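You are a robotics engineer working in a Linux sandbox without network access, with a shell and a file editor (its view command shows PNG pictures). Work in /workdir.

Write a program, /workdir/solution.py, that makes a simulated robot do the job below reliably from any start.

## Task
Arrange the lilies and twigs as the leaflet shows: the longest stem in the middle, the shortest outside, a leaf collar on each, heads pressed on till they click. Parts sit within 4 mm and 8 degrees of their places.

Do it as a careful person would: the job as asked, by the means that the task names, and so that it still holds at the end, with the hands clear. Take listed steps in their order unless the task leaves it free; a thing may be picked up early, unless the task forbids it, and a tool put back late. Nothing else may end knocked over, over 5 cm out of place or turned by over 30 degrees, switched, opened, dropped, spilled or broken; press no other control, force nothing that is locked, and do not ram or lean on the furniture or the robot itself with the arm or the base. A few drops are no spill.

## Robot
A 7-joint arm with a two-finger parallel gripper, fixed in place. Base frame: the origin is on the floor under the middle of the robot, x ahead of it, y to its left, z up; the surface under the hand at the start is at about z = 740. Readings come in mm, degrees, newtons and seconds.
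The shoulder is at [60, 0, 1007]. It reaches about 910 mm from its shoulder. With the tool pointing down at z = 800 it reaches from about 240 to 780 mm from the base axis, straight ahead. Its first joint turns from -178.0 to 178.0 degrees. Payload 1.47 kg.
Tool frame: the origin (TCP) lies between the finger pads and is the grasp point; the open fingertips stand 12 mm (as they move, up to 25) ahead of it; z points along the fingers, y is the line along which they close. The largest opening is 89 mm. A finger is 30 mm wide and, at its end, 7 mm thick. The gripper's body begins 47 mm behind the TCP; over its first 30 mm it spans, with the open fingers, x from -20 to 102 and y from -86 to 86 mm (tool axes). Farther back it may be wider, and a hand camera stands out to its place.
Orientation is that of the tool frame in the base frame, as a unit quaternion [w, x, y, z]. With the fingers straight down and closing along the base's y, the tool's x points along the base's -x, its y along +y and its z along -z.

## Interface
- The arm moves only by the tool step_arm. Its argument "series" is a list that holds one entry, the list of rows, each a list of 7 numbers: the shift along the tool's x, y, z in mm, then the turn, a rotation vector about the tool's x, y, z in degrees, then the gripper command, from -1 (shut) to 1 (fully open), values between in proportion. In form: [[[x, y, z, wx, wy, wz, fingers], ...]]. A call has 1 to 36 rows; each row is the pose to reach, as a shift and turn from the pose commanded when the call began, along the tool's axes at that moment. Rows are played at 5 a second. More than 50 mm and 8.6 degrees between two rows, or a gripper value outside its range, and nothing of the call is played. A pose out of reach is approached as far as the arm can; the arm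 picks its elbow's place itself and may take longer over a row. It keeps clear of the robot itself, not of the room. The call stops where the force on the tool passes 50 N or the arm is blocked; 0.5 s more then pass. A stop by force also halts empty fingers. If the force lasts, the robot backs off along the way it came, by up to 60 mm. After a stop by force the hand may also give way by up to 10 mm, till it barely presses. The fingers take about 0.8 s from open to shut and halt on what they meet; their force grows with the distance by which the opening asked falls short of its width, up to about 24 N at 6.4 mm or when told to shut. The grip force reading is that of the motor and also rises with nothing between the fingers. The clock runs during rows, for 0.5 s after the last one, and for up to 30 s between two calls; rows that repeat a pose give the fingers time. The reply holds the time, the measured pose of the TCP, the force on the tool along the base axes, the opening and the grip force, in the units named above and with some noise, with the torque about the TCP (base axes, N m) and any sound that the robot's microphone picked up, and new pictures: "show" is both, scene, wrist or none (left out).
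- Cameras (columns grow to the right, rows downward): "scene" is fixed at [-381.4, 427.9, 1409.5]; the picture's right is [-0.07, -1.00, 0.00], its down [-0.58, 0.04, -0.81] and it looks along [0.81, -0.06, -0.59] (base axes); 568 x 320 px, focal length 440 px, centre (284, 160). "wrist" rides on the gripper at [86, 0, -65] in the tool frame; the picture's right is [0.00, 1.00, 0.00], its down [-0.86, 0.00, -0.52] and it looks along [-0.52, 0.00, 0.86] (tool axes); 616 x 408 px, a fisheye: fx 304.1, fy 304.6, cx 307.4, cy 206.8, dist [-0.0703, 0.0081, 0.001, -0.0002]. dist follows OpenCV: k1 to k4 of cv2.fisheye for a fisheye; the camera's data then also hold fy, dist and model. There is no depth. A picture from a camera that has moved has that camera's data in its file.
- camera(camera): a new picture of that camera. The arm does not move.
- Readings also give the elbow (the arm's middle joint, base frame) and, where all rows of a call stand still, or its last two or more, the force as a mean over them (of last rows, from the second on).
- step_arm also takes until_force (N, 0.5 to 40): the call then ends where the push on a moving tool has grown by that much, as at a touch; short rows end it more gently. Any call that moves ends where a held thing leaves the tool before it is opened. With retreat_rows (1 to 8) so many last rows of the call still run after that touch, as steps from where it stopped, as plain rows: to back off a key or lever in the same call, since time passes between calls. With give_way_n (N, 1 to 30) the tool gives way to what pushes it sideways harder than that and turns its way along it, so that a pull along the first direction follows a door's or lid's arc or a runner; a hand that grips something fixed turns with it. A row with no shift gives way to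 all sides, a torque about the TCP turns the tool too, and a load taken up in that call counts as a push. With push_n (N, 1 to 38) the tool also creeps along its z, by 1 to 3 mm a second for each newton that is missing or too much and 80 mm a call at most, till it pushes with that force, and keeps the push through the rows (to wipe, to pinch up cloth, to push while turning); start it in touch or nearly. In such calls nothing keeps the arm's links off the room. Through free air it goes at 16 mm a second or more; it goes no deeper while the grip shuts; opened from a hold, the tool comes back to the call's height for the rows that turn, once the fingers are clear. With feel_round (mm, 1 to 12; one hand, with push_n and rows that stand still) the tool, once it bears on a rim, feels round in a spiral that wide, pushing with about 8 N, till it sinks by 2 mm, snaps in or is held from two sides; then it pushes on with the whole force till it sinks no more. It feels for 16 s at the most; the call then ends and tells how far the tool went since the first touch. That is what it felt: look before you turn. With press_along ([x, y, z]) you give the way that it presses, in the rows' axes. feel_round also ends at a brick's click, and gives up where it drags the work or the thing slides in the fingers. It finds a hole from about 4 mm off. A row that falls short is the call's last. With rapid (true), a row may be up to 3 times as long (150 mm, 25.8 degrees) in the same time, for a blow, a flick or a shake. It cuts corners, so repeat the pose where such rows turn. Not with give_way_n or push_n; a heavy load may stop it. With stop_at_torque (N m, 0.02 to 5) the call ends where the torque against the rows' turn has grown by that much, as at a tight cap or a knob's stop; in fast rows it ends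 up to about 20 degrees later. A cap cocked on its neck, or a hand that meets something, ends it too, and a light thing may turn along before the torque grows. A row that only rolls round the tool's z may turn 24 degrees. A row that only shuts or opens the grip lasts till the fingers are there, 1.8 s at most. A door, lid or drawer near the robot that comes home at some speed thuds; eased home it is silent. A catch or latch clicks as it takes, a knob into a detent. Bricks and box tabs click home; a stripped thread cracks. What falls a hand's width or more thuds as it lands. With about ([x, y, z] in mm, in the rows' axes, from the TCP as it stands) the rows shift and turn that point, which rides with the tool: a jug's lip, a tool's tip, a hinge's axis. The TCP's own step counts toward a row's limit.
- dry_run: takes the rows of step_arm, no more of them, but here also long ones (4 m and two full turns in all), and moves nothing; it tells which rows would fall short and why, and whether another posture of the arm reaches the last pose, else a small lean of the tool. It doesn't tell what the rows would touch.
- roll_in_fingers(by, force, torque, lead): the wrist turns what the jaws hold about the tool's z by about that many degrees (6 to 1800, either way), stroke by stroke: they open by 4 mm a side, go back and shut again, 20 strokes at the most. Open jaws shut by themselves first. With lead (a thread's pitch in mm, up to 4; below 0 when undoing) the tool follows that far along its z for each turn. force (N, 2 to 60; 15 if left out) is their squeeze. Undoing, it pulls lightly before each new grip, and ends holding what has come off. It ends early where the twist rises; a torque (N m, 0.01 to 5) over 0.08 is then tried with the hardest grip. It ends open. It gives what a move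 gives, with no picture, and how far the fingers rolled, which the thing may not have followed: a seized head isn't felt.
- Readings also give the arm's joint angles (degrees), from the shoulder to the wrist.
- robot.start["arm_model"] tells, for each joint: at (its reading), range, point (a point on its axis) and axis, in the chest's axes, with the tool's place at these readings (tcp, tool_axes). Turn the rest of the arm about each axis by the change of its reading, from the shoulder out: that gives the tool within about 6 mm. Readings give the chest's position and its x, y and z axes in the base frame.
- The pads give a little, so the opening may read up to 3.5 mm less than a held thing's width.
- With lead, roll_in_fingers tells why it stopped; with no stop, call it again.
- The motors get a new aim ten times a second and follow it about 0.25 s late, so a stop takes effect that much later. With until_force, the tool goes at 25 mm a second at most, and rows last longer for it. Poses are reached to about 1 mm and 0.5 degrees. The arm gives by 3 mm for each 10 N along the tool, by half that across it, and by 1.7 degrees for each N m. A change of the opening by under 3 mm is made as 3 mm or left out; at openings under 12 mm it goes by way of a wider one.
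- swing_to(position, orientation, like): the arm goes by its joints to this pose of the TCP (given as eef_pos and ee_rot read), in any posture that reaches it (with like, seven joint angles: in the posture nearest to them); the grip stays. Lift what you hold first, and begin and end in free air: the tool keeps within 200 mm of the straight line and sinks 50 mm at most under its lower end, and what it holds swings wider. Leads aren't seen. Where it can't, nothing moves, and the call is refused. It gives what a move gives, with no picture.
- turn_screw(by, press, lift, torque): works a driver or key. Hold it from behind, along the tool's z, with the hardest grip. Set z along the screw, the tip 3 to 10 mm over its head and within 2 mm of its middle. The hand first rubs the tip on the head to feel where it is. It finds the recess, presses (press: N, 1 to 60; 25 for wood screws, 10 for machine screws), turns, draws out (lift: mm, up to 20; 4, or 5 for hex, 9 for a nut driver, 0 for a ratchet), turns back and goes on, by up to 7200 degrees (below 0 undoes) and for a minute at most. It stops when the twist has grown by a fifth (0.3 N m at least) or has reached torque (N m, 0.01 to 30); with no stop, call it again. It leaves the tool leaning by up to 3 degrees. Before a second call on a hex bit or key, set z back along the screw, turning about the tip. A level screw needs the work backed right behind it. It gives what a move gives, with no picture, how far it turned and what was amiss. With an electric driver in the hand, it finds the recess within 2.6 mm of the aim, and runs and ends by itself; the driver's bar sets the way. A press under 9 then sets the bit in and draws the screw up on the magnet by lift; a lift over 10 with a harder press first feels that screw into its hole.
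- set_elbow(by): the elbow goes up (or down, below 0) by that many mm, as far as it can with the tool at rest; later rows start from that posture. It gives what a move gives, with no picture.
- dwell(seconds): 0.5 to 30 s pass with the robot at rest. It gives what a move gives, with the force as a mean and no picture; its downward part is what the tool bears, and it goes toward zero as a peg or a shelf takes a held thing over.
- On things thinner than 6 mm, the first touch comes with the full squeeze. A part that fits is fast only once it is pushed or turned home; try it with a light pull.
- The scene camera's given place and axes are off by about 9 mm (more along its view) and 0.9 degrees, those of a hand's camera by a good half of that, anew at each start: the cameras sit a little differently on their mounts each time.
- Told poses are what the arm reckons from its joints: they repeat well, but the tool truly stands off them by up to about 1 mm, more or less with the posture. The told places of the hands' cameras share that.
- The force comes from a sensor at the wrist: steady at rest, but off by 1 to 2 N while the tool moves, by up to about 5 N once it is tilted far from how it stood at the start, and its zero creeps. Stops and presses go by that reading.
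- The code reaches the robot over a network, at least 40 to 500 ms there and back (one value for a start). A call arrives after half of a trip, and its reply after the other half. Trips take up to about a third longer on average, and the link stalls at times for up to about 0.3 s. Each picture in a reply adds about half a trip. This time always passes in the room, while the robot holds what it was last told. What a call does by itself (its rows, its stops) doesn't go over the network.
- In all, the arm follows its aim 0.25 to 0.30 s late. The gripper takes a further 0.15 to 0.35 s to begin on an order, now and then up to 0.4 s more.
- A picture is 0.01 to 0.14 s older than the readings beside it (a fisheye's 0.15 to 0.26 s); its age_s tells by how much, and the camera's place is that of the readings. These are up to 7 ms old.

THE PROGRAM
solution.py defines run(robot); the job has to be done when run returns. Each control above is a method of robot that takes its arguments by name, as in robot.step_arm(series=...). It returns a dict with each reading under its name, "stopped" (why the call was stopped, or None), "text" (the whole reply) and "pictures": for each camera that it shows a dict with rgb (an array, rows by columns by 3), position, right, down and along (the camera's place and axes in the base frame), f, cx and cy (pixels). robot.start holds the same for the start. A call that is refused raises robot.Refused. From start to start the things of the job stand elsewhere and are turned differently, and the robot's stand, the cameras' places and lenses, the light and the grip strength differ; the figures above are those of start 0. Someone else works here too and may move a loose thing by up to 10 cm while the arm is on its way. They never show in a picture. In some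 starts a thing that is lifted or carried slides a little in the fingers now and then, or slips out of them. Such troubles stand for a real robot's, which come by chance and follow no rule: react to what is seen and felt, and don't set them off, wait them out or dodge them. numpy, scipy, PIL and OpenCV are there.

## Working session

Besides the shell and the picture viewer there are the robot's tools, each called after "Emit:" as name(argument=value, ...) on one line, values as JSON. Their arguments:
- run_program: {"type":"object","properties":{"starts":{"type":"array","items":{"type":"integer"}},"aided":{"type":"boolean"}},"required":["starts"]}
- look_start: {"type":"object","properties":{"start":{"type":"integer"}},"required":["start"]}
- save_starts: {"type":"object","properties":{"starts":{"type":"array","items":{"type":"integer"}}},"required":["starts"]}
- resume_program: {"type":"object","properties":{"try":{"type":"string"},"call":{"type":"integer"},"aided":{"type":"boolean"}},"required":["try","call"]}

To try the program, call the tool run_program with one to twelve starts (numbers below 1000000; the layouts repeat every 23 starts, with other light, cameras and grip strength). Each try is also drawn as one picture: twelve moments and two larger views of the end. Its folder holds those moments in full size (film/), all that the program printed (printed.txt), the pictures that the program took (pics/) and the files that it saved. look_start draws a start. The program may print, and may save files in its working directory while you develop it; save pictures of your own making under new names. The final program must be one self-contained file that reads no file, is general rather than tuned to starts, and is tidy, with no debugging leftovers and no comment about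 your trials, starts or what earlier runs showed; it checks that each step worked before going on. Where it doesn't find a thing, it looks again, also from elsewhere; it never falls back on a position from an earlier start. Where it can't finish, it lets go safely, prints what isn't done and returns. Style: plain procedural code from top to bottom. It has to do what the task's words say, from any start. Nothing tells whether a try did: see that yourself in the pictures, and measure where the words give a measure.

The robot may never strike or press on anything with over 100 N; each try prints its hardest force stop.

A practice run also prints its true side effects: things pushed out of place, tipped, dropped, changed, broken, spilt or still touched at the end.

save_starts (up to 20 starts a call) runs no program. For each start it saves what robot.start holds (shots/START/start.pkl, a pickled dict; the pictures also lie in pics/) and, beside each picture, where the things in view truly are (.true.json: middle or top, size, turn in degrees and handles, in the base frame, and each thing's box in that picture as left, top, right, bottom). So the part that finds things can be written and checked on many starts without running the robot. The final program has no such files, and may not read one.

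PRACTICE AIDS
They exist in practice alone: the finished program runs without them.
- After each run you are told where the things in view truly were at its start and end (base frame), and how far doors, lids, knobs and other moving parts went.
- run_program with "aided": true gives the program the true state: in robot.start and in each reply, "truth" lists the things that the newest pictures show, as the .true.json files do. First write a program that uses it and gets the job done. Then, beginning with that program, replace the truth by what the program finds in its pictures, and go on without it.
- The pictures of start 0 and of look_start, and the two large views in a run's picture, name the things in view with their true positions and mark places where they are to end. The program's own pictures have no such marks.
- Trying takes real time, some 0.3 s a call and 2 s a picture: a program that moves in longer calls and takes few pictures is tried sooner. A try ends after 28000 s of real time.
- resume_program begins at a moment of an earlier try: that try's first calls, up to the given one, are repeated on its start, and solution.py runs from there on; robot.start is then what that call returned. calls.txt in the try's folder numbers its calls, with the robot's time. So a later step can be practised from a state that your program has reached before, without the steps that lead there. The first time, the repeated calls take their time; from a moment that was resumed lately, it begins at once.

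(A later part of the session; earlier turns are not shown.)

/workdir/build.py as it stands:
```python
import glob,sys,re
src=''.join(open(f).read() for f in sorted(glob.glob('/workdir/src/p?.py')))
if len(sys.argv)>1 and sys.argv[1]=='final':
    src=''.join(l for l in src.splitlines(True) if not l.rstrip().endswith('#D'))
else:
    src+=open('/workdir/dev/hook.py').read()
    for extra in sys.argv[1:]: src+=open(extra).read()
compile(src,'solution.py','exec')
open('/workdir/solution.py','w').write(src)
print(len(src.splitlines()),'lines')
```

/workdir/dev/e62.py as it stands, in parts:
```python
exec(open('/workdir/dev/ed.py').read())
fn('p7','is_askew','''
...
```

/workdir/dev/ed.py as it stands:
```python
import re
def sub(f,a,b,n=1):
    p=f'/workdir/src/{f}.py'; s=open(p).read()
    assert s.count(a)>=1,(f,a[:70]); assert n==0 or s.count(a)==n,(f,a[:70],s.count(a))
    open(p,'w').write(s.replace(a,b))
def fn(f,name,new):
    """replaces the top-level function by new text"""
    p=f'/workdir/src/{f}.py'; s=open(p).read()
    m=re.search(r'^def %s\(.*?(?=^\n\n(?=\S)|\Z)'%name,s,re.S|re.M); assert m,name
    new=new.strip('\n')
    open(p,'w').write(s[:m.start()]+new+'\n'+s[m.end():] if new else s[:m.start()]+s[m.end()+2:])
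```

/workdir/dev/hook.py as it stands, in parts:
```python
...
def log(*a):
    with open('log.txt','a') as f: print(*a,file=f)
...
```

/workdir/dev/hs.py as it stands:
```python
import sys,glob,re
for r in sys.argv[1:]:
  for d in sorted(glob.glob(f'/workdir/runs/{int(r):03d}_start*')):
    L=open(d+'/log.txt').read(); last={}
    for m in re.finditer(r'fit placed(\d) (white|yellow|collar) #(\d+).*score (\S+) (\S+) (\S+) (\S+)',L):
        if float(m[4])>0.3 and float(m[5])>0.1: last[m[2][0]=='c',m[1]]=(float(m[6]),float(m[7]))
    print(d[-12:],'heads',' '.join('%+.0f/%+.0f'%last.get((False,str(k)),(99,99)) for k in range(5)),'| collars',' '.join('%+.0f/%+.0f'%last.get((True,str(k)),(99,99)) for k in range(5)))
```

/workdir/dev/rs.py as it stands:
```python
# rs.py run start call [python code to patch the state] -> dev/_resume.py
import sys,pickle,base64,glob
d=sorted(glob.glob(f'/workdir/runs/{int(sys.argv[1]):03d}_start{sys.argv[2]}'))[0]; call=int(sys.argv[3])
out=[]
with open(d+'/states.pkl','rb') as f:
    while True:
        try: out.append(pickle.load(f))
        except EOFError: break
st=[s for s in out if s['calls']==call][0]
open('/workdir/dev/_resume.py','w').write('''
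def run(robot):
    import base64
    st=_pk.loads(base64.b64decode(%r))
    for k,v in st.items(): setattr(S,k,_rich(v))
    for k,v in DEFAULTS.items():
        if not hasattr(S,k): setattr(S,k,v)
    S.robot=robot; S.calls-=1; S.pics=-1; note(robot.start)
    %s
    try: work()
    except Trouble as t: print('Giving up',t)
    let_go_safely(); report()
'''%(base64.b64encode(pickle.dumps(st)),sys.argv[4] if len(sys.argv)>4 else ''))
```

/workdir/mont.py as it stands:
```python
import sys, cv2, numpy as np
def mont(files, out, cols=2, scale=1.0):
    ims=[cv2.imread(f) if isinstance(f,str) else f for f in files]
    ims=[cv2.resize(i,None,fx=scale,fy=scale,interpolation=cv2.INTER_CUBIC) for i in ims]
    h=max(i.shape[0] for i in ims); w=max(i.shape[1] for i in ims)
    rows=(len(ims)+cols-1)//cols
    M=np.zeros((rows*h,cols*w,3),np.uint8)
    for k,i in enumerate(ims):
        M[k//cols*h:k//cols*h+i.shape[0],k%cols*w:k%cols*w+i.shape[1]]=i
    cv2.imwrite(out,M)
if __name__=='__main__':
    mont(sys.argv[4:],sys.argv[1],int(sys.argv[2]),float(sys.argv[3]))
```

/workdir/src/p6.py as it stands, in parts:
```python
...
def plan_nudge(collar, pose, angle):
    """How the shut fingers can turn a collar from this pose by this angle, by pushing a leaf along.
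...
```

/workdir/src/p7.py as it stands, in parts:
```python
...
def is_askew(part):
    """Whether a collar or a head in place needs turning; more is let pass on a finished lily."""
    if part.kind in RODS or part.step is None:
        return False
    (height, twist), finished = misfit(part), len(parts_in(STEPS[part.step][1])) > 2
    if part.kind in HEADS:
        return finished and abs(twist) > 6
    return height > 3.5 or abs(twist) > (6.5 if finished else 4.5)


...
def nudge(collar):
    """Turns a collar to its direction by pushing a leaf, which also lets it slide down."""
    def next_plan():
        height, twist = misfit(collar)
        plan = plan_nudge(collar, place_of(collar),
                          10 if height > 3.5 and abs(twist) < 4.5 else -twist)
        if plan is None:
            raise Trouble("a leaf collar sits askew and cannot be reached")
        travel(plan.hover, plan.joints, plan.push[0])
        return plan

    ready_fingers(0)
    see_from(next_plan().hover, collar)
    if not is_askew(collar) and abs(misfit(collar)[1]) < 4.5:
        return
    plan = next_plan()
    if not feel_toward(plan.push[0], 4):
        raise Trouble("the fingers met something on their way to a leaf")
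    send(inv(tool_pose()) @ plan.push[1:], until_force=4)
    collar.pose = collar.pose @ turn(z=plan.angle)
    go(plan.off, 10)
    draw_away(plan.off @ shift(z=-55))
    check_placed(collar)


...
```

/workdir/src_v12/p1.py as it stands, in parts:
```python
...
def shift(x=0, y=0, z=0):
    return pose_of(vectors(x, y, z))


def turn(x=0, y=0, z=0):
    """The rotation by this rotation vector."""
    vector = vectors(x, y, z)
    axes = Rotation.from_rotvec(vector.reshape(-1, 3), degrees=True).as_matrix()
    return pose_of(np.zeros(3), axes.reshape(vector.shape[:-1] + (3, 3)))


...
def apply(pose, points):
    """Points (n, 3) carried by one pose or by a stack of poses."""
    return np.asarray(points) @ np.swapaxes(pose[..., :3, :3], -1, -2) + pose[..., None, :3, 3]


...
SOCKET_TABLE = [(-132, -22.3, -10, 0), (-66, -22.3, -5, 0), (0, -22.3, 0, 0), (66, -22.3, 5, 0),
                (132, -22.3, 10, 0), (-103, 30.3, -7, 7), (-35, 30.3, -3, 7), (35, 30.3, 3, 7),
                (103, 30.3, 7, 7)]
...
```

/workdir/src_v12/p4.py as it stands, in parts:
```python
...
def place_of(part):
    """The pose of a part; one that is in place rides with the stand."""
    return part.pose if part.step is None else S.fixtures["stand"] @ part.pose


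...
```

```bash
cd /workdir && cat runs/040_start199/log.txt | cut -c1-170 | head -60; awk '$1<=668' runs/040_start199/replies.txt | cut -c1-140
```

```text
=== step 19 [] call 631 t 1773 real 728
nudge plan -15.0 24 0 44 300 35 45 lag -7.8 doubt 0.6 cost 28+165
turn plan 29.8 59 [ 61.5  56.  -12.    0.    0. ] cost 70+14
turn plan 29.8 59 [ 61.5  56.  -12.    0.    0. ] cost 70+14
  fit stand stand #635 p2 d [ 0.8  1.2  0.   0.   0.  -0. ] score 0.18 0.18 1.73 
  fit placed3 yellow #635 p2 d [-1.  -0.6  0.7  0.1 -0.5  0. ] score 0.76 0.72 -0.95 -29.77 
turn plan 29.8 59 [ 61.5  56.  -12.    0.    0. ] cost 62+14
gap 56.0 56 [0.5, -0.1, 0.1]
  fit stand stand #644 p4 d [ 0.  -0.1  0.   0.   0.  -0. ] score 0.16 0.16 1.11 
  fit placed3 yellow #644 p4 d [ 0.6  0.7  1.2 -0.3  0.1  0. ] score 0.75 0.62 0.26 -0.04 
  fit placed3 collar #644 p4 d [ 0.  0.  0.  0. -0. -0.] score 0.00 0.00 1.57 15.01 
untwist [-81.  -43.2  36.4 134.5  21.2  88.7 -58.4] [ 19.9 -33.2  -2.1 142.2 -40.3  94.4 122.5]
untwist [ 19.2 -25.4  -4.  130.4 -41.8  95.8 118.1] [ -91.8  -23.9    8.6  134.2   38.8   98.5 -130.5]
  fit placed3 collar #661 p8 d [ 0.5 -0.1 -0.6  0.   0.4  0.4] score 0.90 0.25 0.95 15.39 
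=== step 19 [] call 661 t 1853 real 784
nudge plan -15.4 24 0 44 300 35 45 lag -7.7 doubt 0.6 cost 28+165
nudge plan -15.4 24 0 44 300 35 45 lag -7.7 doubt 0.6 cost 28+165
untwist [ -88.6  -31.5    1.5  140.    35.   101.4 -131.1] [  4.6 -39.8   7.3 149.1 147.7 -61.9 -51. ]
  fit stand stand #670 p10 d [ 1.4 -1.2  0.   0.   0.   0.1] score 0.16 0.17 2.00 
  fit placed3 collar #670 p10 d [-0.9 -0.3 -1.   0.1  0.4 -1.6] score 0.91 0.37 -0.01 13.81 
nudge plan -13.8 24 0 44 300 35 45 lag -7.7 doubt 0.5 cost 28+165
  fit stand stand #677 p12 d [-0.1 -0.5  0.   0.   0.  -0. ] score 0.19 0.19 2.00 
  fit placed3 medium #677 p12 d [ 0.5  0.4 -0.   0.1 -0.3  0. ] score 0.90 0.06 
  fit placed3 collar #677 p12 d [-0.2  0.1  0.7 -0.3  0.3 -6.9] score 0.92 0.38 0.69 -6.95 
  fit placed3 collar #684 p16 d [-0.2 -0.6  0.8  0.4 -0.5  1.7] score 0.91 0.28 1.50 -5.28 
=== step 19 [] call 684 t 1927 real 837
  fit placed5 twig #690 p20 d [ 0.3  0.8  0.  -0.4  0.1 -0. ] score 0.59 0.95 
  fit placed6 twig #690 p20 d [ 0.2  1.1  0.  -0.4  0.2  0. ] score 0.48 0.93 
  fit placed7 twig #690 p20 d [ 0.7  0.3  0.  -0.5 -0.4 -0. ] score 0.49 0.74 
  fit placed8 twig #690 p20 d [ 0.7  0.9  0.  -0.4 -0.5 -0. ] score 0.67 0.68 
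  fit placed0 collar #690 p20 d [-0.4  1.7  1.1  0.   0.5  0.2] score 0.89 0.26 -0.33 0.55 
  fit placed4 collar #690 p20 d [-1.8 -1.1  0.2  0.5 -0.3  0.4] score 0.83 0.13 -1.87 1.29 
  fit placed1 collar #690 p20 d [-0.7 -1.   1.   0.5 -0.9  0.2] score 0.93 0.26 -0.20 0.95 
  fit placed3 collar #690 p20 d [ 0.1 -0.4 -2.3  0.2 -0.3 -0.3] score 0.91 0.28 -0.83 -5.56 
  fit placed2 collar #690 p20 d [ 0.9  0.5  0.1 -0.2  0.6 -0.2] score 0.92 0.27 -0.67 -2.34 
  fit placed0 white #690 p20 d [-0.   1.6  0.4 -0.4 -0.3  0. ] score 0.71 0.70 1.14 0.59 
  fit placed4 white #690 p20 d [ 0.3 -2.5 -1.1  1.6  0.2 -0. ] score 0.19 0.33 0.76 0.74 
untwist [-47.3 -42.9  16.8 134.2  25.4  77.8 -55.8] [-10.1 -19.1   3.6 134.6 -32.2  95.5 135.2]
untwist [-13.6 -11.9   2.8 128.3 -34.7  92.9 133. ] [ -80.7  -27.8  -13.1  135.7   32.    95.8 -123.5]
  fit placed4 white #707 p24 d [-0.2 -1.5 -1.3  0.6  0.1  0. ] score 0.46 0.66 -0.55 0.74 
  fit placed1 yellow #707 p24 d [-0.2  1.3  0.9 -0.7 -0.1 -0. ] score 0.72 0.56 0.28 -2.29 
  fit placed3 yellow #707 p24 d [ 0.5  1.  -2.   0.3  0.1  0.8] score 0.78 0.37 -1.70 0.74 
  fit placed2 white #707 p24 d [ 1.   0.1 -0.  -0.1  0.4 -0. ] score 0.68 0.56 1.45 0.40 
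tries [0, 0, 0, 0, 0, 0, 0, 0, 0, 0, 0, 0, 0, 0, 0, 0, 0, 0, 0, 3]
631 1772.8 [160.8, -205.8, 1010.3] [0.1, 0.5, 1.0] 67.7 0.0 [ -90.  -34.   -9.  146.   30.   96. -130.] None []
632 1786.2 [160.8, -206.0, 1010.3] [0.0, 0.3, 0.7] 25.2 0.1 [ -90.  -34.   -9.  146.   30.   96. -130.] None []
633 1792.7 [305.5, -188.9, 1029.0] [0.3, -0.1, -0.4] 25.2 0.0 [-92. -35.  40. 129.  22.  90. -36.] None []
634 1794.3 [290.7, -218.1, 1025.9] [0.4, -0.2, -0.3] 25.2 0.1 [-94. -31.  38. 128.  20.  89. -38.] None []
635 1796.3 [320.4, -160.1, 1033.3] [0.4, -0.3, -0.1] 25.2 0.3 [-89. -38.  40. 129.  25.  92. -33.] None []
636 1799.7 [305.7, -188.2, 1030.9] [0.4, -0.4, -0.2] 25.2 0.0 [-92. -35.  39. 128.  22.  91. -36.] None []
637 1802.1 [305.7, -188.0, 1030.6] [0.4, -0.4, -0.1] 68.0 0.0 [-92. -35.  39. 128.  22.  91. -36.] None []
638 1807.7 [300.8, -177.3, 961.2] [0.4, -0.1, -0.3] 68.0 0.1 [-90. -37.  42. 140.  26.  80. -36.] None []
639 1809.9 [300.7, -177.5, 961.6] [0.5, -0.1, 0.1] 56.0 27.8 [-90. -37.  42. 140.  26.  80. -36.] None []
640 1812.3 [301.6, -176.3, 961.8] [0.7, 0.0, -0.1] 56.0 28.0 [-82. -38.  40. 142.  21.  76. -60.] None []
641 1814.3 [301.6, -176.4, 961.8] [0.6, -0.3, -0.1] 67.7 0.1 [-82. -38.  40. 142.  21.  76. -60.] None []
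642 1817.8 [307.1, -179.5, 1025.8] [0.5, -0.2, -0.2] 67.7 0.1 [-83. -38.  36. 132.  18.  86. -59.] None []
643 1819.3 [308.9, -210.8, 1024.5] [0.6, 0.1, -0.2] 67.7 0.0 [-87. -33.  38. 130.  16.  83. -60.] None []
644 1821.3 [305.8, -147.7, 1026.7] [0.3, -0.4, -0.3] 67.7 0.1 [-81. -43.  36. 134.  21.  89. -58.] None []
645 1824.8 [287.7, -120.4, 1031.1] [0.9, -0.4, -0.3] 67.7 0.0 [-62. -42.  29. 136.   9.  90. -23.] None []
646 1826.5 [276.3, -107.3, 1033.2] [1.2, -0.4, -0.5] 67.7 0.1 [-41. -39.  21. 138.  -3.  91.  14.] None []
647 1828.2 [277.5, -103.0, 1034.9] [1.8, -0.6, -0.3] 67.7 0.0 [-20. -37.  13. 139. -16.  92.  50.] None []
648 1829.8 [293.2, -99.2, 1036.3] [2.1, -0.3, -0.3] 67.7 0.0 [ -2. -35.   7. 141. -28.  93.  86.] None []
649 1831.5 [323.8, -85.9, 1039.7] [2.8, -0.3, 0.1] 67.7 0.1 [ 21. -34.  -3. 142. -41.  95. 123.] None []
650 1833.1 [278.0, -79.4, 1038.8] [2.9, -0.4, 0.0] 67.7 0.0 [ 22. -42.   0. 148. -38. 100. 123.] None []
651 1835.3 [369.3, -91.9, 1038.9] [2.5, -0.4, -0.1] 67.7 0.2 [ 20. -24.  -5. 136. -42.  91. 122.] None []
652 1837.3 [368.7, -91.5, 1079.4] [2.9, -0.6, 0.0] 67.7 0.1 [ 19. -25.  -4. 130. -42.  96. 118.] None []
653 1839.1 [323.7, -122.9, 1049.7] [2.0, -0.5, -0.3] 67.7 0.1 [  2. -25.  -1. 131. -30.  96.  82.] None []
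654 1840.8 [286.4, -136.2, 1027.2] [1.5, -0.5, -0.8] 67.7 0.1 [-12. -25.  -0. 132. -19.  96.  47.] None []
655 1842.5 [262.5, -139.5, 1013.2] [0.7, -0.3, -1.0] 67.7 0.1 [-28. -25.   1. 132.  -7.  97.  12.] None []
656 1844.2 [252.0, -144.3, 1007.5] [0.0, 0.0, -0.4] 67.7 0.0 [-42. -24.   2. 132.   4.  97. -23.] None []
657 1845.8 [251.7, -156.8, 1009.7] [-0.6, 0.2, -0.4] 67.7 0.0 [-59. -24.   4. 133.  16.  98. -59.] None []
658 1847.5 [253.3, -184.2, 1020.9] [-0.6, 0.1, -0.1] 67.7 0.1 [-72. -24.   3. 134.  26.  98. -94.] None []
659 1849.2 [246.9, -226.7, 1039.4] [-0.6, 0.5, 0.7] 67.7 0.0 [ -87.  -24.    5.  134.   38.   97. -129.] None []
660 1850.9 [277.5, -261.4, 1038.7] [-0.5, 0.3, 0.7] 67.7 0.1 [ -85.  -16.    7.  128.   40.   94. -127.] None []
661 1853.1 [216.8, -191.4, 1039.4] [-0.3, 0.6, 0.6] 67.7 0.1 [ -89.  -32.    2.  140.   35.  101. -131.] None []
662 1862.8 [216.9, -191.6, 1039.4] [-0.3, 0.4, 0.7] 0.0 21.2 [ -89.  -32.    2.  140.   35.  101. -131.] None []
663 1870.3 [352.2, -258.7, 1086.7] [0.4, 0.5, 1.2] 0.0 21.8 [ -66.  -33.   -0.  142.   56.   68. -114.] None []
664 1871.9 [426.2, -278.3, 1144.5] [1.6, 0.4, 1.5] 0.0 22.0 [-49. -35.   2. 144.  78.  35. -98.] None []
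665 1873.6 [429.6, -262.4, 1144.2] [2.5, 0.1, 1.5] 0.0 21.7 [-34. -37.   6. 146. 101.   4. -81.] None []
666 1875.2 [373.9, -201.7, 1080.4] [2.3, 0.0, 1.3] 0.0 21.7 [-11. -38.   4. 148. 123. -30. -65.] None []
667 1876.8 [257.7, -101.2, 1017.8] [2.1, -0.2, 0.5] 0.0 21.9 [  6. -40.   7. 149. 147. -62. -50.] None []
668 1878.4 [258.1, -101.2, 927.4] [2.0, -0.5, 0.7] 0.0 21.4 [  4. -34.  14. 162. 144. -47. -35.] None []
```

```bash
cd /workdir && cat > dev/ng.py <<'EOF'
import glob,re
for d in sorted(glob.glob('runs/0*_start*')):
    try: L=open(d+'/log.txt').read().splitlines()
    except: continue
    for i,l in enumerate(L):
        if l.startswith('nudge plan') and i and 'collar' in L[i-1] and 'fit placed' in L[i-1]:
            nxt=[k for k in L[i+1:i+9]]
            res=[]
            for k in nxt:
                if k.startswith('==='): break
                if 'fit placed' in k and 'collar' in k: res.append(k.split()[-1] if 'ERR' not in k else k.split('ERR')[0].split()[-1])
            print(d[5:],l[11:],'->',res)
EOF
python dev/ng.py | cut -c1-140
```

```text
025_start26 -7.6 24 0 44 330 20 225 lag -20.5 doubt 0.3 cost 51+3 -> ['-0.54']
025_start26 -12.6 3 0 44 240 5 180 lag -21.4 doubt 1.3 cost 45+1 -> ['-2.98']
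025_start41 -64.4 24 0 38 120 5 90 lag -28.8 doubt 1.3 cost 49+1 -> ['5.80', '5.63']
025_start41 -5.6 24 0 44 30 5 315 lag -22.3 doubt 1.0 cost 38+1 -> ['2.42']
025_start41 9.6 24 180 44 120 20 180 lag 21.4 doubt 1.7 cost 61+11 -> ['-0.15']
026_start64 -68.1 23 0 30 90 5 45 lag -45.9 doubt 3.4 cost 64+1 -> ['4.94']
026_start64 9.6 24 180 44 60 5 90 lag 21.3 doubt 2.5 cost 44+2 -> ['4.90']
029_start54 66.9 24 180 44 60 5 315 lag 19.6 doubt 0.8 cost 29+3 -> ['-5.85', '-5.89']
029_start54 5.7 24 0 44 240 5 135 lag 19.6 doubt 1.0 cost 32+2 -> ['-3.88']
029_start57 6.0 24 180 44 0 5 45 lag 17.7 doubt 0.6 cost 26+1 -> ['2.69']
031_start77 67.3 24 180 44 60 5 315 lag 19.3 doubt 0.9 cost 30+3 -> ['1.96']
031_start77 15.7 24 180 44 330 50 225 lag 19.0 doubt 0.1 cost 40+24 -> ['-3.04']
034_start117 -7.4 24 180 44 210 5 90 lag -21.7 doubt 1.1 cost 32+3 -> ['-4.26']
034_start117 11.6 24 180 44 300 35 180 lag 11.0 doubt 1.1 cost 38+4 -> ['5.71']
035_start136 8.4 24 180 44 90 20 45 lag 21.8 doubt 0.1 cost 33+25 -> ['2.62']
035_start136 -20.1 24 180 44 60 20 45 lag -12.6 doubt 0.7 cost 28+35 -> ['-4.22']
035_start153 6.3 24 0 44 270 20 315 lag 18.3 doubt 1.0 cost 38+24 -> ['-0.23']
035_start154 -11.3 24 0 44 330 35 225 lag -17.3 doubt 0.7 cost 54+4 -> ['1.74']
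036_start164 7.6 24 0 44 240 5 180 lag 19.2 doubt 0.2 cost 37+0 -> ['-2.49']
036_start169 -20.0 24 0 44 210 5 90 lag -21.7 doubt 0.2 cost 34+2 -> ['-8.08', '-7.70']
036_start169 7.4 24 180 44 60 5 45 lag 22.3 doubt 1.6 cost 40+1 -> ['-0.02']
036_start182 31.5 24 180 44 330 20 180 lag 23.6 doubt 0.6 cost 37+4 -> ['-0.51']
036_start182 -6.4 24 180 44 90 5 45 lag -18.7 doubt 1.0 cost 30+1 -> ['0.54']
037_start186 7.1 24 0 38 210 5 135 lag 29.3 doubt 3.7 cost 55+1 -> ['3.23']
040_start199 -13.8 24 0 44 300 35 45 lag -7.7 doubt 0.5 cost 28+165 -> ['-6.95', '-5.28']
```

```bash
cd /workdir && cat > dev/e63.py <<'EOF'
exec(open('/workdir/dev/ed.py').read())
sub('p7','(6.5 if finished else 4.5)','(5.5 if finished else 4.5)')
sub('p7','''        plan = plan_nudge(collar, place_of(collar),
                          10 if height > 3.5 and abs(twist) < 4.5 else -twist)
''','''        plan = plan_nudge(collar, place_of(collar),
                          10 if height > 3.5 and abs(twist) < 4.5 else 1.5 * np.sign(twist) - twist)
''')
sub('p7','''    """Turns a collar to its direction by pushing a leaf, which also lets it slide down."""
''','''    """Turns a collar to its direction by pushing a leaf, which also lets it slide down.

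    The push ends a little short, since the collar runs on."""
''')
EOF
python dev/e63.py && python dev/rs.py 39 199 510 && python build.py dev/_resume.py; awk 'length>100 && !/#D/' src/*.py
```

```text
2896 lines
```

Emit:
resume_program(try="039_start199", call=510)

```text
start 199: the program ran to its end; ended at 1725 s after 100 calls; force stops 0; side effects: none; picture: runs/041_start199/film.png
truly, at the start (base frame, mm): wooden flower stand middle [386.0, -147.0, 773.0], turned -147.0 degrees; short green stem middle [258.0, 174.0, 796.0], turned -87.0 degrees; green leaf collar middle [480.0, -656.0, 755.0], turned 79.0 degrees; medium green stem middle [318.0, 176.0, 808.0], turned -87.0 degrees; green leaf collar middle [345.0, -387.0, 767.0], turned 11.0 degrees; long green stem middle [321.0, 116.0, 821.0], turned -87.0 degrees; green leaf collar middle [512.0, -480.0, 767.0], turned 177.0 degrees; medium green stem middle [263.0, 54.0, 808.0], turned -87.0 degrees; green leaf collar middle [463.0, -341.0, 767.0], turned 161.0 degrees; short green stem middle [261.0, 114.0, 796.0], turned -87.0 degrees; green leaf collar middle [353.0, -587.0, 755.0], turned 88.0 degrees; brown willow twig middle [395.0, 163.0, 852.0], turned -87.0 degrees; brown willow twig middle [399.0, 73.0, 852.0], turned -87.0 degrees; brown willow twig middle [474.0, 166.0, 852.0], turned -87.0 degrees; brown willow twig middle [478.0, 76.0, 852.0], turned -87.0 degrees; white lily head middle [255.0, -479.0, 762.0], turned -137.0 degrees
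truly, at the end (base frame, mm): wooden flower stand middle [386.0, -147.0, 773.0], turned -147.0 degrees; short green stem middle [490.0, -53.0, 827.0], turned -52.0 degrees; green leaf collar middle [310.0, -169.0, 866.0], turned 98.0 degrees; medium green stem middle [434.0, -89.0, 840.0], turned -55.0 degrees; green leaf collar middle [254.0, -206.0, 840.0], turned 157.0 degrees; long green stem middle [373.0, -128.0, 853.0], turned -176.0 degrees; green leaf collar middle [437.0, -87.0, 866.0], turned -31.0 degrees; medium green stem middle [313.0, -167.0, 840.0], turned -114.0 degrees; green leaf collar middle [493.0, -51.0, 840.0], turned -91.0 degrees; green leaf collar middle [373.0, -129.0, 891.0], turned -69.0 degrees; brown willow twig middle [375.0, -207.0, 883.0], turned -88.0 degrees; brown willow twig middle [311.0, -247.0, 882.0], turned -97.0 degrees; brown willow twig middle [444.0, -163.0, 883.0], turned -57.0 degrees; brown willow twig middle [508.0, -120.0, 882.0], turned -57.0 degrees; white lily head middle [244.0, -212.0, 895.0], turned 154.0 degrees; yellow lily head middle [443.0, -84.0, 921.0], turned -30.0 degrees
All twigs, stems, collars and heads are in place.
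```

```bash
cd /workdir && cat runs/041_start199/log.txt | cut -c1-150 | sed -n 1,22p; grep -n -e TROUBLE -e "^tries" -e "turn plan" -e "nudge" runs/041_start199/log.txt; python dev/hs.py 41
```

```text
=== step 17 [('yellow', 3, 0)] call 510 t 1459 real 584
plan yellow [ 586.1 -488.8  753.3] n 2 (array([ 61.5,  56. , -55. ,   0. ,   0. ]), '46+30', array([-25. ,  64.8, -17.7,  41.9,  -4.8,  75. ,  97. ]))
  fit part yellow #517 p2 d [-1.7  1.4  0.4  0.4  0.6 -1.3] score 0.80 
plan yellow [ 585.8 -488.6  755.2] n 2 (array([ 61.5,  56. , -55. ,   0. ,   0. ]), '39+30', array([-22.3,  62.6, -21.6,  47.1,  -2.5,  71.7,  97.4]))
untwist [-17.8  68.2 -38.5  41.9  15.2  75.7  90.8] [-22.3  62.6 -21.6  47.1  -2.5  71.7  97.4]
  fit part yellow #520 p3 d [ 1.  -0.6 -0.2 -0.4 -0.9  0.5] score 0.80 
plan yellow [ 585.9 -488.7  754.5] n 2 (array([ 61.5,  56. , -55. ,   0. ,   0. ]), '41+30', array([-24.6,  62.9, -17.7,  45.1,  -5. ,  73. ,  97.6]))
gap 56.0 56 [-0.5  0.2 -0.5  0.1 -0.2  0.1]
  fit load yellow #529 p5 d [-2.4 -0.1 -1.2  0.9  2.   0.1] score 0.75 0.69 
  fit placed3 medium #529 p5 d [ 0.7  0.  -0.   0.7 -0.   0. ] score 0.91 0.09 
  fit load yellow #532 p7 d [-0.6 -0.2 -0.1  0.2 -0.2  0. ] score 0.76 0.73 
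  fit placed3 medium #532 p7 d [ 0.6 -0.  -0.   0.7  0.   0. ] score 0.92 0.15 
engage [-0.9  0. ] False height 0.9 of 12.5 [2.1, -0.6, 1.2]
  call 535 None ['heard: snap']
press True True height -2.8 [1.4, -1.1, 17.5]
  fit placed3 yellow #540 p9 d [ 0.2 -0.6 -0.5 -0.1 -0.8 -3. ] score 0.72 0.76 -0.51 -3.03 
=== step 18 [('white', 2, 0)] call 540 t 1536 real 631
plan white [ 281.7 -569.3  760.4] n 1 (array([ 61.5,  56. , -75. ,   0. ,   0. ]), '104+16', array([-64.8,  62.3, -14.9,  40.9,  18. ,  90.5, 146.9]))
plan white [ 281.7 -569.3  760.4] n 2 (array([ 61.5,  56. , -90. ,   0. ,   0. ]), '44+28', array([-74.3,  39.2,   1.7,  82.6,  13.6,  58.3, 143.3]))
  fit part white #548 p11 d [-1.7  1.8 -0.8  0.7  0.1 -2.6] score 0.83 
plan white [ 280.9 -568.7  762.5] n 1 (array([ 61.5,  56. , -90. ,   0. ,   0. ]), '49+28', array([-73. ,  37.8,   1.4,  84.6,  11.1,  56.4, 146.1]))
  fit part white #551 p12 d [ 0.2  0.1  0.1  0.1 -0.1 -0. ] score 0.83 
58:tries [0, 0, 0, 0, 0, 0, 0, 0, 0, 0, 0, 0, 0, 0, 0, 0, 0, 1, 2, 1]
041_start199 heads +1/+1 -0/-3 +1/-0 -1/-1 +1/+0 | collars -2/+0 -1/+1 -1/-3 -0/-1 -2/+1
```

```bash
cd /workdir && cp -r src src_v13 && python build.py && cat > dev/et.py <<'EOF'
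# et.py RUN: true end state from the tool's text pasted in runs (not available) -> uses logs only
import sys,glob,re
for r in sys.argv[1:]:
  for d in sorted(glob.glob(f'/workdir/runs/{int(r):03d}_start*')):
    L=open(d+'/log.txt').read().splitlines()
    print('==',d[-12:],open(d+'/printed.txt').read().strip()[:200])
    for l in L:
        if l.startswith(('TROUBLE','tries','turn plan','swing not')): print('   ',l[:110])
EOF
```

```text
2884 lines
```

Emit:
run_program(starts=[200,201,202,203,204,206])

```text
start 200: the program ran to its end; ended at 1665 s after 664 calls; force stops 0; side effects: none; picture: runs/042_start200/film.png
truly, at the start (base frame, mm): wooden flower stand middle [421.0, 399.0, 773.0], turned 142.0 degrees; short green stem middle [104.0, 561.0, 796.0], turned -41.0 degrees; green leaf collar middle [480.0, 111.0, 755.0], turned -97.0 degrees; medium green stem middle [143.0, 607.0, 808.0], turned -41.0 degrees; green leaf collar middle [309.0, 199.0, 755.0], turned 108.0 degrees; long green stem middle [188.0, 567.0, 821.0], turned -41.0 degrees; green leaf collar middle [590.0, 154.0, 767.0], turned 116.0 degrees; medium green stem middle [194.0, 483.0, 808.0], turned -41.0 degrees; green leaf collar middle [355.0, 281.0, 755.0], turned 63.0 degrees; short green stem middle [149.0, 522.0, 796.0], turned -41.0 degrees; green leaf collar middle [614.0, 402.0, 755.0], turned 126.0 degrees; brown willow twig middle [206.0, 653.0, 852.0], turned -41.0 degrees; brown willow twig middle [274.0, 594.0, 852.0], turned -41.0 degrees; brown willow twig middle [258.0, 713.0, 852.0], turned -41.0 degrees; brown willow twig middle [326.0, 654.0, 852.0], turned -41.0 degrees; white lily head middle [583.0, -116.0, 754.0], turned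 31.0 degrees
truly, at the end (base frame, mm): wooden flower stand middle [421.0, 399.0, 773.0], turned 142.0 degrees; short green stem middle [326.0, 502.0, 827.0], turned -50.0 degrees; green leaf collar middle [324.0, 504.0, 840.0], turned 84.0 degrees; medium green stem middle [379.0, 461.0, 840.0], turned -34.0 degrees; green leaf collar middle [435.0, 416.0, 891.0], turned 43.0 degrees; green leaf collar middle [546.0, 329.0, 840.0], turned -161.0 degrees; medium green stem middle [492.0, 372.0, 840.0], turned -79.0 degrees; green leaf collar middle [495.0, 370.0, 866.0], turned 76.0 degrees; short green stem middle [544.0, 331.0, 827.0], turned -79.0 degrees; green leaf collar middle [376.0, 463.0, 866.0], turned -153.0 degrees; brown willow twig middle [424.0, 339.0, 883.0], turned -5.0 degrees; brown willow twig middle [486.0, 292.0, 882.0], turned -22.0 degrees; brown willow twig middle [302.0, 437.0, 882.0], turned 152.0 degrees; brown willow twig middle [363.0, 387.0, 883.0], turned 175.0 degrees; white lily head middle [435.0, 417.0, 947.0], turned 143.0 degrees; yellow lily head middle [370.0, 467.0, 921.0], turned -156.0 degrees
All twigs, stems, collars and heads are in place.

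start 201: the program ran to its end; ended at 1650 s after 577 calls; force stops 0; side effects: none; picture: runs/042_start201/film.png
truly, at the start (base frame, mm): wooden flower stand middle [366.0, 523.0, 773.0], turned 146.0 degrees; short green stem middle [10.0, 654.0, 796.0], turned -44.0 degrees; green leaf collar middle [501.0, 300.0, 767.0], turned 1.0 degrees; medium green stem middle [52.0, 697.0, 808.0], turned -44.0 degrees; green leaf collar middle [692.0, 290.0, 755.0], turned 120.0 degrees; long green stem middle [95.0, 655.0, 821.0], turned -44.0 degrees; green leaf collar middle [180.0, 356.0, 755.0], turned 138.0 degrees; medium green stem middle [95.0, 570.0, 808.0], turned -44.0 degrees; green leaf collar middle [562.0, 179.0, 767.0], turned -136.0 degrees; short green stem middle [53.0, 612.0, 796.0], turned -44.0 degrees; green leaf collar middle [347.0, 379.0, 755.0], turned 122.0 degrees; brown willow twig middle [117.0, 740.0, 852.0], turned -44.0 degrees; brown willow twig middle [181.0, 677.0, 852.0], turned -44.0 degrees; brown willow twig middle [173.0, 796.0, 852.0], turned -44.0 degrees; brown willow twig middle [237.0, 733.0, 852.0], turned -44.0 degrees; white lily head middle [427.0, 174.0, 767.0], turned -179.0 degrees
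truly, at the end (base frame, mm): wooden flower stand middle [366.0, 523.0, 773.0], turned 146.0 degrees; short green stem middle [264.0, 620.0, 827.0], turned -61.0 degrees; green leaf collar middle [260.0, 621.0, 840.0], turned 89.0 degrees; medium green stem middle [319.0, 582.0, 840.0], turned -16.0 degrees; green leaf collar middle [316.0, 584.0, 866.0], turned -150.0 degrees; long green stem middle [379.0, 542.0, 853.0], turned -74.0 degrees; green leaf collar middle [378.0, 542.0, 891.0], turned -134.0 degrees; medium green stem middle [438.0, 502.0, 840.0], turned -68.0 degrees; green leaf collar middle [496.0, 462.0, 840.0], turned -156.0 degrees; short green stem middle [493.0, 464.0, 827.0], turned -71.0 degrees; green leaf collar middle [441.0, 499.0, 866.0], turned 79.0 degrees; brown willow twig middle [438.0, 421.0, 882.0], turned 179.0 degrees; brown willow twig middle [308.0, 508.0, 883.0], turned -156.0 degrees; brown willow twig middle [244.0, 553.0, 882.0], turned -139.0 degrees; brown willow twig middle [376.0, 463.0, 883.0], turned -114.0 degrees; white lily head middle [251.0, 629.0, 895.0], turned 87.0 degrees
All twigs, stems, collars and heads are in place.

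start 202: the program ran to its end; ended at 1974 s after 749 calls; force stops 0; side effects: none; picture: runs/042_start202/film.png
truly, at the start (base frame, mm): wooden flower stand middle [447.0, 410.0, 773.0], turned 46.0 degrees; short green stem middle [69.0, 566.0, 796.0], turned -53.0 degrees; green leaf collar middle [412.0, 185.0, 755.0], turned 126.0 degrees; medium green stem middle [117.0, 602.0, 808.0], turned -53.0 degrees; green leaf collar middle [502.0, 100.0, 767.0], turned 23.0 degrees; long green stem middle [153.0, 554.0, 821.0], turned -53.0 degrees; green leaf collar middle [825.0, 171.0, 755.0], turned 92.0 degrees; medium green stem middle [142.0, 470.0, 808.0], turned -53.0 degrees; green leaf collar middle [794.0, 292.0, 755.0], turned 116.0 degrees; short green stem middle [105.0, 518.0, 796.0], turned -53.0 degrees; green leaf collar middle [692.0, 363.0, 755.0], turned 127.0 degrees; brown willow twig middle [188.0, 635.0, 852.0], turned -53.0 degrees; brown willow twig middle [242.0, 563.0, 852.0], turned -53.0 degrees; brown willow twig middle [251.0, 683.0, 852.0], turned -53.0 degrees; brown willow twig middle [306.0, 611.0, 852.0], turned -53.0 degrees; white lily head middle [454.0, 178.0, 755.0], turned -169.0 degrees
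truly, at the end (base frame, mm): wooden flower stand middle [447.0, 410.0, 773.0], turned 46.0 degrees; short green stem middle [367.0, 294.0, 827.0], turned -68.0 degrees; green leaf collar middle [364.0, 292.0, 840.0], turned 101.0 degrees; medium green stem middle [513.0, 446.0, 840.0], turned -157.0 degrees; green leaf collar middle [411.0, 339.0, 866.0], turned -20.0 degrees; long green stem middle [463.0, 395.0, 853.0], turned -157.0 degrees; green leaf collar middle [516.0, 448.0, 866.0], turned -71.0 degrees; medium green stem middle [413.0, 342.0, 840.0], turned -145.0 degrees; green leaf collar middle [463.0, 395.0, 891.0], turned 125.0 degrees; green leaf collar middle [562.0, 497.0, 840.0], turned 168.0 degrees; brown willow twig middle [334.0, 356.0, 882.0], turned 49.0 degrees; brown willow twig middle [387.0, 412.0, 883.0], turned 47.0 degrees; brown willow twig middle [497.0, 525.0, 882.0], turned -71.0 degrees; brown willow twig middle [442.0, 470.0, 883.0], turned 31.0 degrees; white lily head middle [356.0, 284.0, 895.0], turned 166.0 degrees; yellow lily head middle [521.0, 453.0, 921.0], turned 105.0 degrees
All twigs, stems, collars and heads are in place.

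start 203: the program ran to its end; ended at 1706 s after 615 calls; force stops 0; side effects: none; picture: runs/042_start203/film.png
truly, at the start (base frame, mm): wooden flower stand middle [575.0, -14.0, 773.0], turned -91.0 degrees; short green stem middle [405.0, 349.0, 796.0], turned -88.0 degrees; green leaf collar middle [430.0, -17.0, 755.0], turned -78.0 degrees; medium green stem middle [465.0, 351.0, 808.0], turned -88.0 degrees; green leaf collar middle [675.0, -31.0, 755.0], turned 73.0 degrees; long green stem middle [467.0, 291.0, 821.0], turned -88.0 degrees; green leaf collar middle [663.0, -464.0, 755.0], turned -34.0 degrees; medium green stem middle [410.0, 229.0, 808.0], turned -88.0 degrees; green leaf collar middle [513.0, -506.0, 755.0], turned -177.0 degrees; short green stem middle [407.0, 289.0, 796.0], turned -88.0 degrees; green leaf collar middle [342.0, -243.0, 755.0], turned 125.0 degrees; brown willow twig middle [542.0, 337.0, 852.0], turned -88.0 degrees; brown willow twig middle [545.0, 247.0, 852.0], turned -88.0 degrees; brown willow twig middle [621.0, 340.0, 852.0], turned -88.0 degrees; brown willow twig middle [625.0, 250.0, 852.0], turned -88.0 degrees; white lily head middle [391.0, -76.0, 755.0], turned 170.0 degrees
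truly, at the end (base frame, mm): wooden flower stand middle [575.0, -14.0, 773.0], turned -91.0 degrees; green leaf collar middle [553.0, 62.0, 866.0], turned -156.0 degrees; medium green stem middle [553.0, 58.0, 840.0], turned -125.0 degrees; green leaf collar middle [554.0, 128.0, 840.0], turned -35.0 degrees; long green stem middle [553.0, -14.0, 853.0], turned -124.0 degrees; green leaf collar middle [552.0, -90.0, 866.0], turned 155.0 degrees; medium green stem middle [552.0, -86.0, 840.0], turned -124.0 degrees; green leaf collar middle [553.0, -14.0, 891.0], turned -12.0 degrees; green leaf collar middle [551.0, -156.0, 840.0], turned 31.0 degrees; brown willow twig middle [619.0, -54.0, 883.0], turned -47.0 degrees; brown willow twig middle [620.0, 26.0, 883.0], turned -44.0 degrees; brown willow twig middle [618.0, -132.0, 882.0], turned -58.0 degrees; brown willow twig middle [620.0, 102.0, 882.0], turned -89.0 degrees; white lily head middle [551.0, -167.0, 895.0], turned 30.0 degrees; yellow lily head middle [553.0, 69.0, 921.0], turned 152.0 degrees; white lily head middle [554.0, 140.0, 895.0], turned 30.0 degrees
All twigs, stems, collars and heads are in place.

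start 204: the program ran to its end; ended at 1442 s after 580 calls; force stops 0; side effects: none; picture: runs/042_start204/film.png
truly, at the start (base frame, mm): wooden flower stand middle [547.0, 21.0, 773.0], turned -117.0 degrees; short green stem middle [406.0, 385.0, 796.0], turned -84.0 degrees; green leaf collar middle [465.0, -323.0, 767.0], turned 174.0 degrees; medium green stem middle [466.0, 391.0, 808.0], turned -84.0 degrees; green leaf collar middle [297.0, -347.0, 755.0], turned -107.0 degrees; long green stem middle [472.0, 331.0, 821.0], turned -84.0 degrees; green leaf collar middle [339.0, -7.0, 755.0], turned -54.0 degrees; medium green stem middle [418.0, 266.0, 808.0], turned -84.0 degrees; green leaf collar middle [479.0, -198.0, 755.0], turned -178.0 degrees; short green stem middle [412.0, 325.0, 796.0], turned -84.0 degrees; green leaf collar middle [674.0, -280.0, 755.0], turned -33.0 degrees; brown willow twig middle [543.0, 381.0, 852.0], turned -84.0 degrees; brown willow twig middle [552.0, 292.0, 852.0], turned -84.0 degrees; brown willow twig middle [622.0, 389.0, 852.0], turned -84.0 degrees; brown willow twig middle [631.0, 300.0, 852.0], turned -84.0 degrees; white lily head middle [271.0, -178.0, 752.0], turned 34.0 degrees
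truly, at the end (base frame, mm): wooden flower stand middle [547.0, 21.0, 773.0], turned -117.0 degrees; green leaf collar middle [591.0, 159.0, 840.0], turned -63.0 degrees; medium green stem middle [559.0, 96.0, 840.0], turned -105.0 degrees; green leaf collar middle [561.0, 100.0, 866.0], turned 178.0 degrees; long green stem middle [528.0, 32.0, 853.0], turned -155.0 degrees; green leaf collar middle [528.0, 33.0, 891.0], turned 144.0 degrees; medium green stem middle [495.0, -32.0, 840.0], turned -144.0 degrees; green leaf collar middle [464.0, -96.0, 840.0], turned 7.0 degrees; green leaf collar middle [493.0, -36.0, 866.0], turned 125.0 degrees; brown willow twig middle [570.0, -34.0, 883.0], turned -61.0 degrees; brown willow twig middle [605.0, 38.0, 883.0], turned -52.0 degrees; brown willow twig middle [534.0, -103.0, 882.0], turned -70.0 degrees; brown willow twig middle [639.0, 106.0, 882.0], turned -27.0 degrees; white lily head middle [527.0, 32.0, 947.0], turned -173.0 degrees; yellow lily head middle [489.0, -42.0, 921.0], turned -117.0 degrees; white lily head middle [597.0, 169.0, 895.0], turned 4.0 degrees
All twigs, stems, collars and heads are in place.

start 206: the program ran to its end; ended at 1754 s after 660 calls; force stops 0; side effects: none; picture: runs/042_start206/film.png
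truly, at the start (base frame, mm): wooden flower stand middle [414.0, 356.0, 773.0], turned -27.0 degrees; green leaf collar middle [684.0, -78.0, 755.0], turned -34.0 degrees; medium green stem middle [91.0, 560.0, 808.0], turned -47.0 degrees; green leaf collar middle [661.0, 347.0, 755.0], turned 153.0 degrees; long green stem middle [132.0, 516.0, 821.0], turned -47.0 degrees; green leaf collar middle [780.0, 115.0, 767.0], turned 145.0 degrees; medium green stem middle [128.0, 431.0, 808.0], turned -47.0 degrees; green leaf collar middle [392.0, 166.0, 755.0], turned -41.0 degrees; green leaf collar middle [562.0, 162.0, 767.0], turned 163.0 degrees; brown willow twig middle [158.0, 599.0, 852.0], turned -47.0 degrees; brown willow twig middle [220.0, 533.0, 852.0], turned -47.0 degrees; brown willow twig middle [217.0, 653.0, 852.0], turned -47.0 degrees; brown willow twig middle [278.0, 587.0, 852.0], turned -47.0 degrees; white lily head middle [729.0, 65.0, 766.0], turned 32.0 degrees; yellow lily head middle [579.0, 68.0, 767.0], turned 35.0 degrees; white lily head middle [736.0, 346.0, 755.0], turned -70.0 degrees
truly, at the end (base frame, mm): wooden flower stand middle [414.0, 356.0, 773.0], turned -27.0 degrees; green leaf collar middle [278.0, 400.0, 840.0], turned -152.0 degrees; green leaf collar middle [472.0, 302.0, 866.0], turned 38.0 degrees; green leaf collar middle [402.0, 334.0, 891.0], turned 54.0 degrees; green leaf collar middle [336.0, 370.0, 866.0], turned -93.0 degrees; green leaf collar middle [531.0, 273.0, 840.0], turned 96.0 degrees; brown willow twig middle [469.0, 379.0, 883.0], turned 3.0 degrees; brown willow twig middle [399.0, 414.0, 883.0], turned 15.0 degrees; brown willow twig middle [539.0, 343.0, 882.0], turned -16.0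 degrees; brown willow twig middle [330.0, 448.0, 882.0], turned -59.0 degrees; white lily head middle [541.0, 267.0, 895.0], turned -140.0 degrees; yellow lily head middle [330.0, 374.0, 921.0], turned 153.0 degrees; white lily head middle [266.0, 405.0, 895.0], turned -149.0 degrees; yellow lily head middle [478.0, 299.0, 921.0], turned 93.0 degrees; white lily head middle [401.0, 333.0, 947.0], turned 32.0 degrees; stem block middle [165.0, 547.0, 759.0], turned -47.0 degrees
All twigs, stems, collars and heads are in place.
```

```bash
cd /workdir && python dev/et.py 42; python dev/hs.py 42; cat > dev/ck.py <<'EOF'
# ck.py stand_x stand_y yaw  c:x,y,z,yaw ... : residuals of true end poses against the places
import sys,numpy as np
exec(open('/workdir/dev/off.py').read())
def check(stand,collars,heads):
    T=shift(stand[0],stand[1],740)@turn(z=stand[2]); out=[]
    for kind,items,mid,per in (('c',collars,15.3,180),('h',heads,31.5,60)):
        for x,y,z,yaw in items:
            p=apply(inv(T),[[x,y,z]])[0]; k=int(np.argmin([abs(p[0]-SOCKET_TABLE[j][0]*1.1) for j in range(5)]))
            d=[55,115,80,65,125][k] if kind=='c' else 0
            out.append('%s%d %+.0f'%(kind,k,(yaw-stand[2]-d+per/2)%per-per/2))
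    print(' '.join(sorted(out)))
check((421,399,142),[(324,504,840,84),(435,416,891,43),(546,329,840,-161),(495,370,866,76),(376,463,866,-153)],[(435,417,947,143),(370,467,921,-156)])
check((366,523,146),[(260,621,840,89),(316,584,866,-150),(378,542,891,-134),(496,462,840,-156),(441,499,866,79)],[(251,629,895,87)])
check((447,410,46),[(364,292,840,101),(411,339,866,-20),(516,448,866,-71),(463,395,891,125),(562,497,840,168)],[(356,284,895,166),(521,453,921,105)])
check((575,-14,-91),[(553,62,866,-156),(554,128,840,-35),(552,-90,866,155),(553,-14,891,-12),(551,-156,840,31)],[(551,-167,895,30),(553,69,921,152),(554,140,895,30)])
check((547,21,-117),[(591,159,840,-63),(561,100,866,178),(528,33,891,144),(464,-96,840,7),(493,-36,866,125)],[(527,32,947,-173),(489,-42,921,-117),(597,169,895,4)])
check((414,356,-27),[(278,400,840,-152),(472,302,866,38),(402,334,891,54),(336,370,866,-93),(531,273,840,96)],[(541,267,895,-140),(330,374,921,153),(266,405,895,-149),(478,299,921,93),(401,333,947,32)])
EOF
python dev/ck.py
```

```text
== 042_start200 All twigs, stems, collars and heads are in place.
    TROUBLE the fingers did not close on the white head as planned 
    TROUBLE the arm did not get where it was sent 
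    TROUBLE the arm did not get where it was sent 
    TROUBLE the arm did not get where it was sent 
    TROUBLE the white head cannot be taken as it lies 
    TROUBLE the fingers did not close on the white head as planned 
    TROUBLE the fingers did not close on the white head as planned 
    tries [2, 1, 1, 1, 1, 1, 1, 1, 1, 1, 1, 1, 1, 1, 2, 1, 1, 6, 5, 1]
== 042_start201 All twigs, stems, collars and heads are in place.
    tries [1, 1, 1, 1, 1, 1, 1, 1, 1, 1, 1, 1, 1, 1, 1, 1, 1, 2, 2, 1]
== 042_start202 All twigs, stems, collars and heads are in place.
    TROUBLE the leaf collar cannot be put down as it is held 
    TROUBLE the leaf collar cannot be put down as it is held 
    TROUBLE the leaf collar cannot be taken as it lies 
    TROUBLE the head has turned in the fingers 
    tries [2, 1, 1, 1, 1, 1, 1, 1, 1, 1, 5, 2, 3, 2, 1, 1, 1, 4, 2, 1]
== 042_start203 All twigs, stems, collars and heads are in place.
    tries [2, 1, 1, 1, 1, 1, 1, 1, 1, 1, 1, 1, 1, 2, 1, 1, 1, 2, 2, 1]
== 042_start204 All twigs, stems, collars and heads are in place.
    tries [2, 1, 1, 1, 1, 1, 1, 1, 1, 1, 1, 1, 1, 1, 1, 1, 1, 2, 1, 1]
== 042_start206 All twigs, stems, collars and heads are in place.
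    TROUBLE the short stem slipped out of the fingers 
    TROUBLE the leaf collar slipped out of the fingers 
    tries [2, 1, 1, 1, 1, 1, 1, 2, 1, 1, 1, 2, 1, 3, 1, 1, 1, 1, 1, 1]
042_start200 heads -1/+2 -2/-0 +0/+1 -1/+2 -0/+0 | collars -1/+0 +0/-0 -1/+1 +0/-1 -0/-1
042_start201 heads +4/+4 +2/+1 +4/+0 +2/+0 +3/+2 | collars +1/+1 +3/-1 +2/-0 +3/-2 +1/+0
042_start202 heads +0/-0 -1/-2 +2/+0 +0/-1 +1/+3 | collars -1/-2 -0/-1 -1/-1 -0/-2 +1/-2
042_start203 heads +1/+3 -1/+4 +2/-0 +0/-2 +1/+1 | collars +0/-1 -1/+0 -0/-2 -0/+0 -0/-1
042_start204 heads -0/-0 -1/-0 +2/+5 -1/-1 +1/+0 | collars -0/-2 -0/+0 -0/+1 +1/-4 -0/+1
042_start206 heads +3/-3 +2/+0 +1/-2 -0/-1 +1/+5 | collars +1/-2 +1/-1 +1/+0 +1/-1 +1/-2
c0 +2 c1 -1 c2 +1 c3 +0 c4 -3 h2 +1 h3 +2
c0 +3 c1 -2 c2 +0 c3 -1 c4 -2 h4 +1
c0 +0 c1 -1 c2 -1 c3 -2 c4 -3 h0 +0 h3 -1
c0 +1 c1 +0 c2 -1 c3 +1 c4 -3 h0 +1 h1 +3 h4 +1
c0 -1 c1 +0 c2 +1 c3 -3 c4 -1 h0 +1 h2 +4 h3 +0
c0 +0 c1 -1 c2 +1 c3 +0 c4 -2 h0 -2 h1 +0 h2 -1 h3 +0 h4 +7
```

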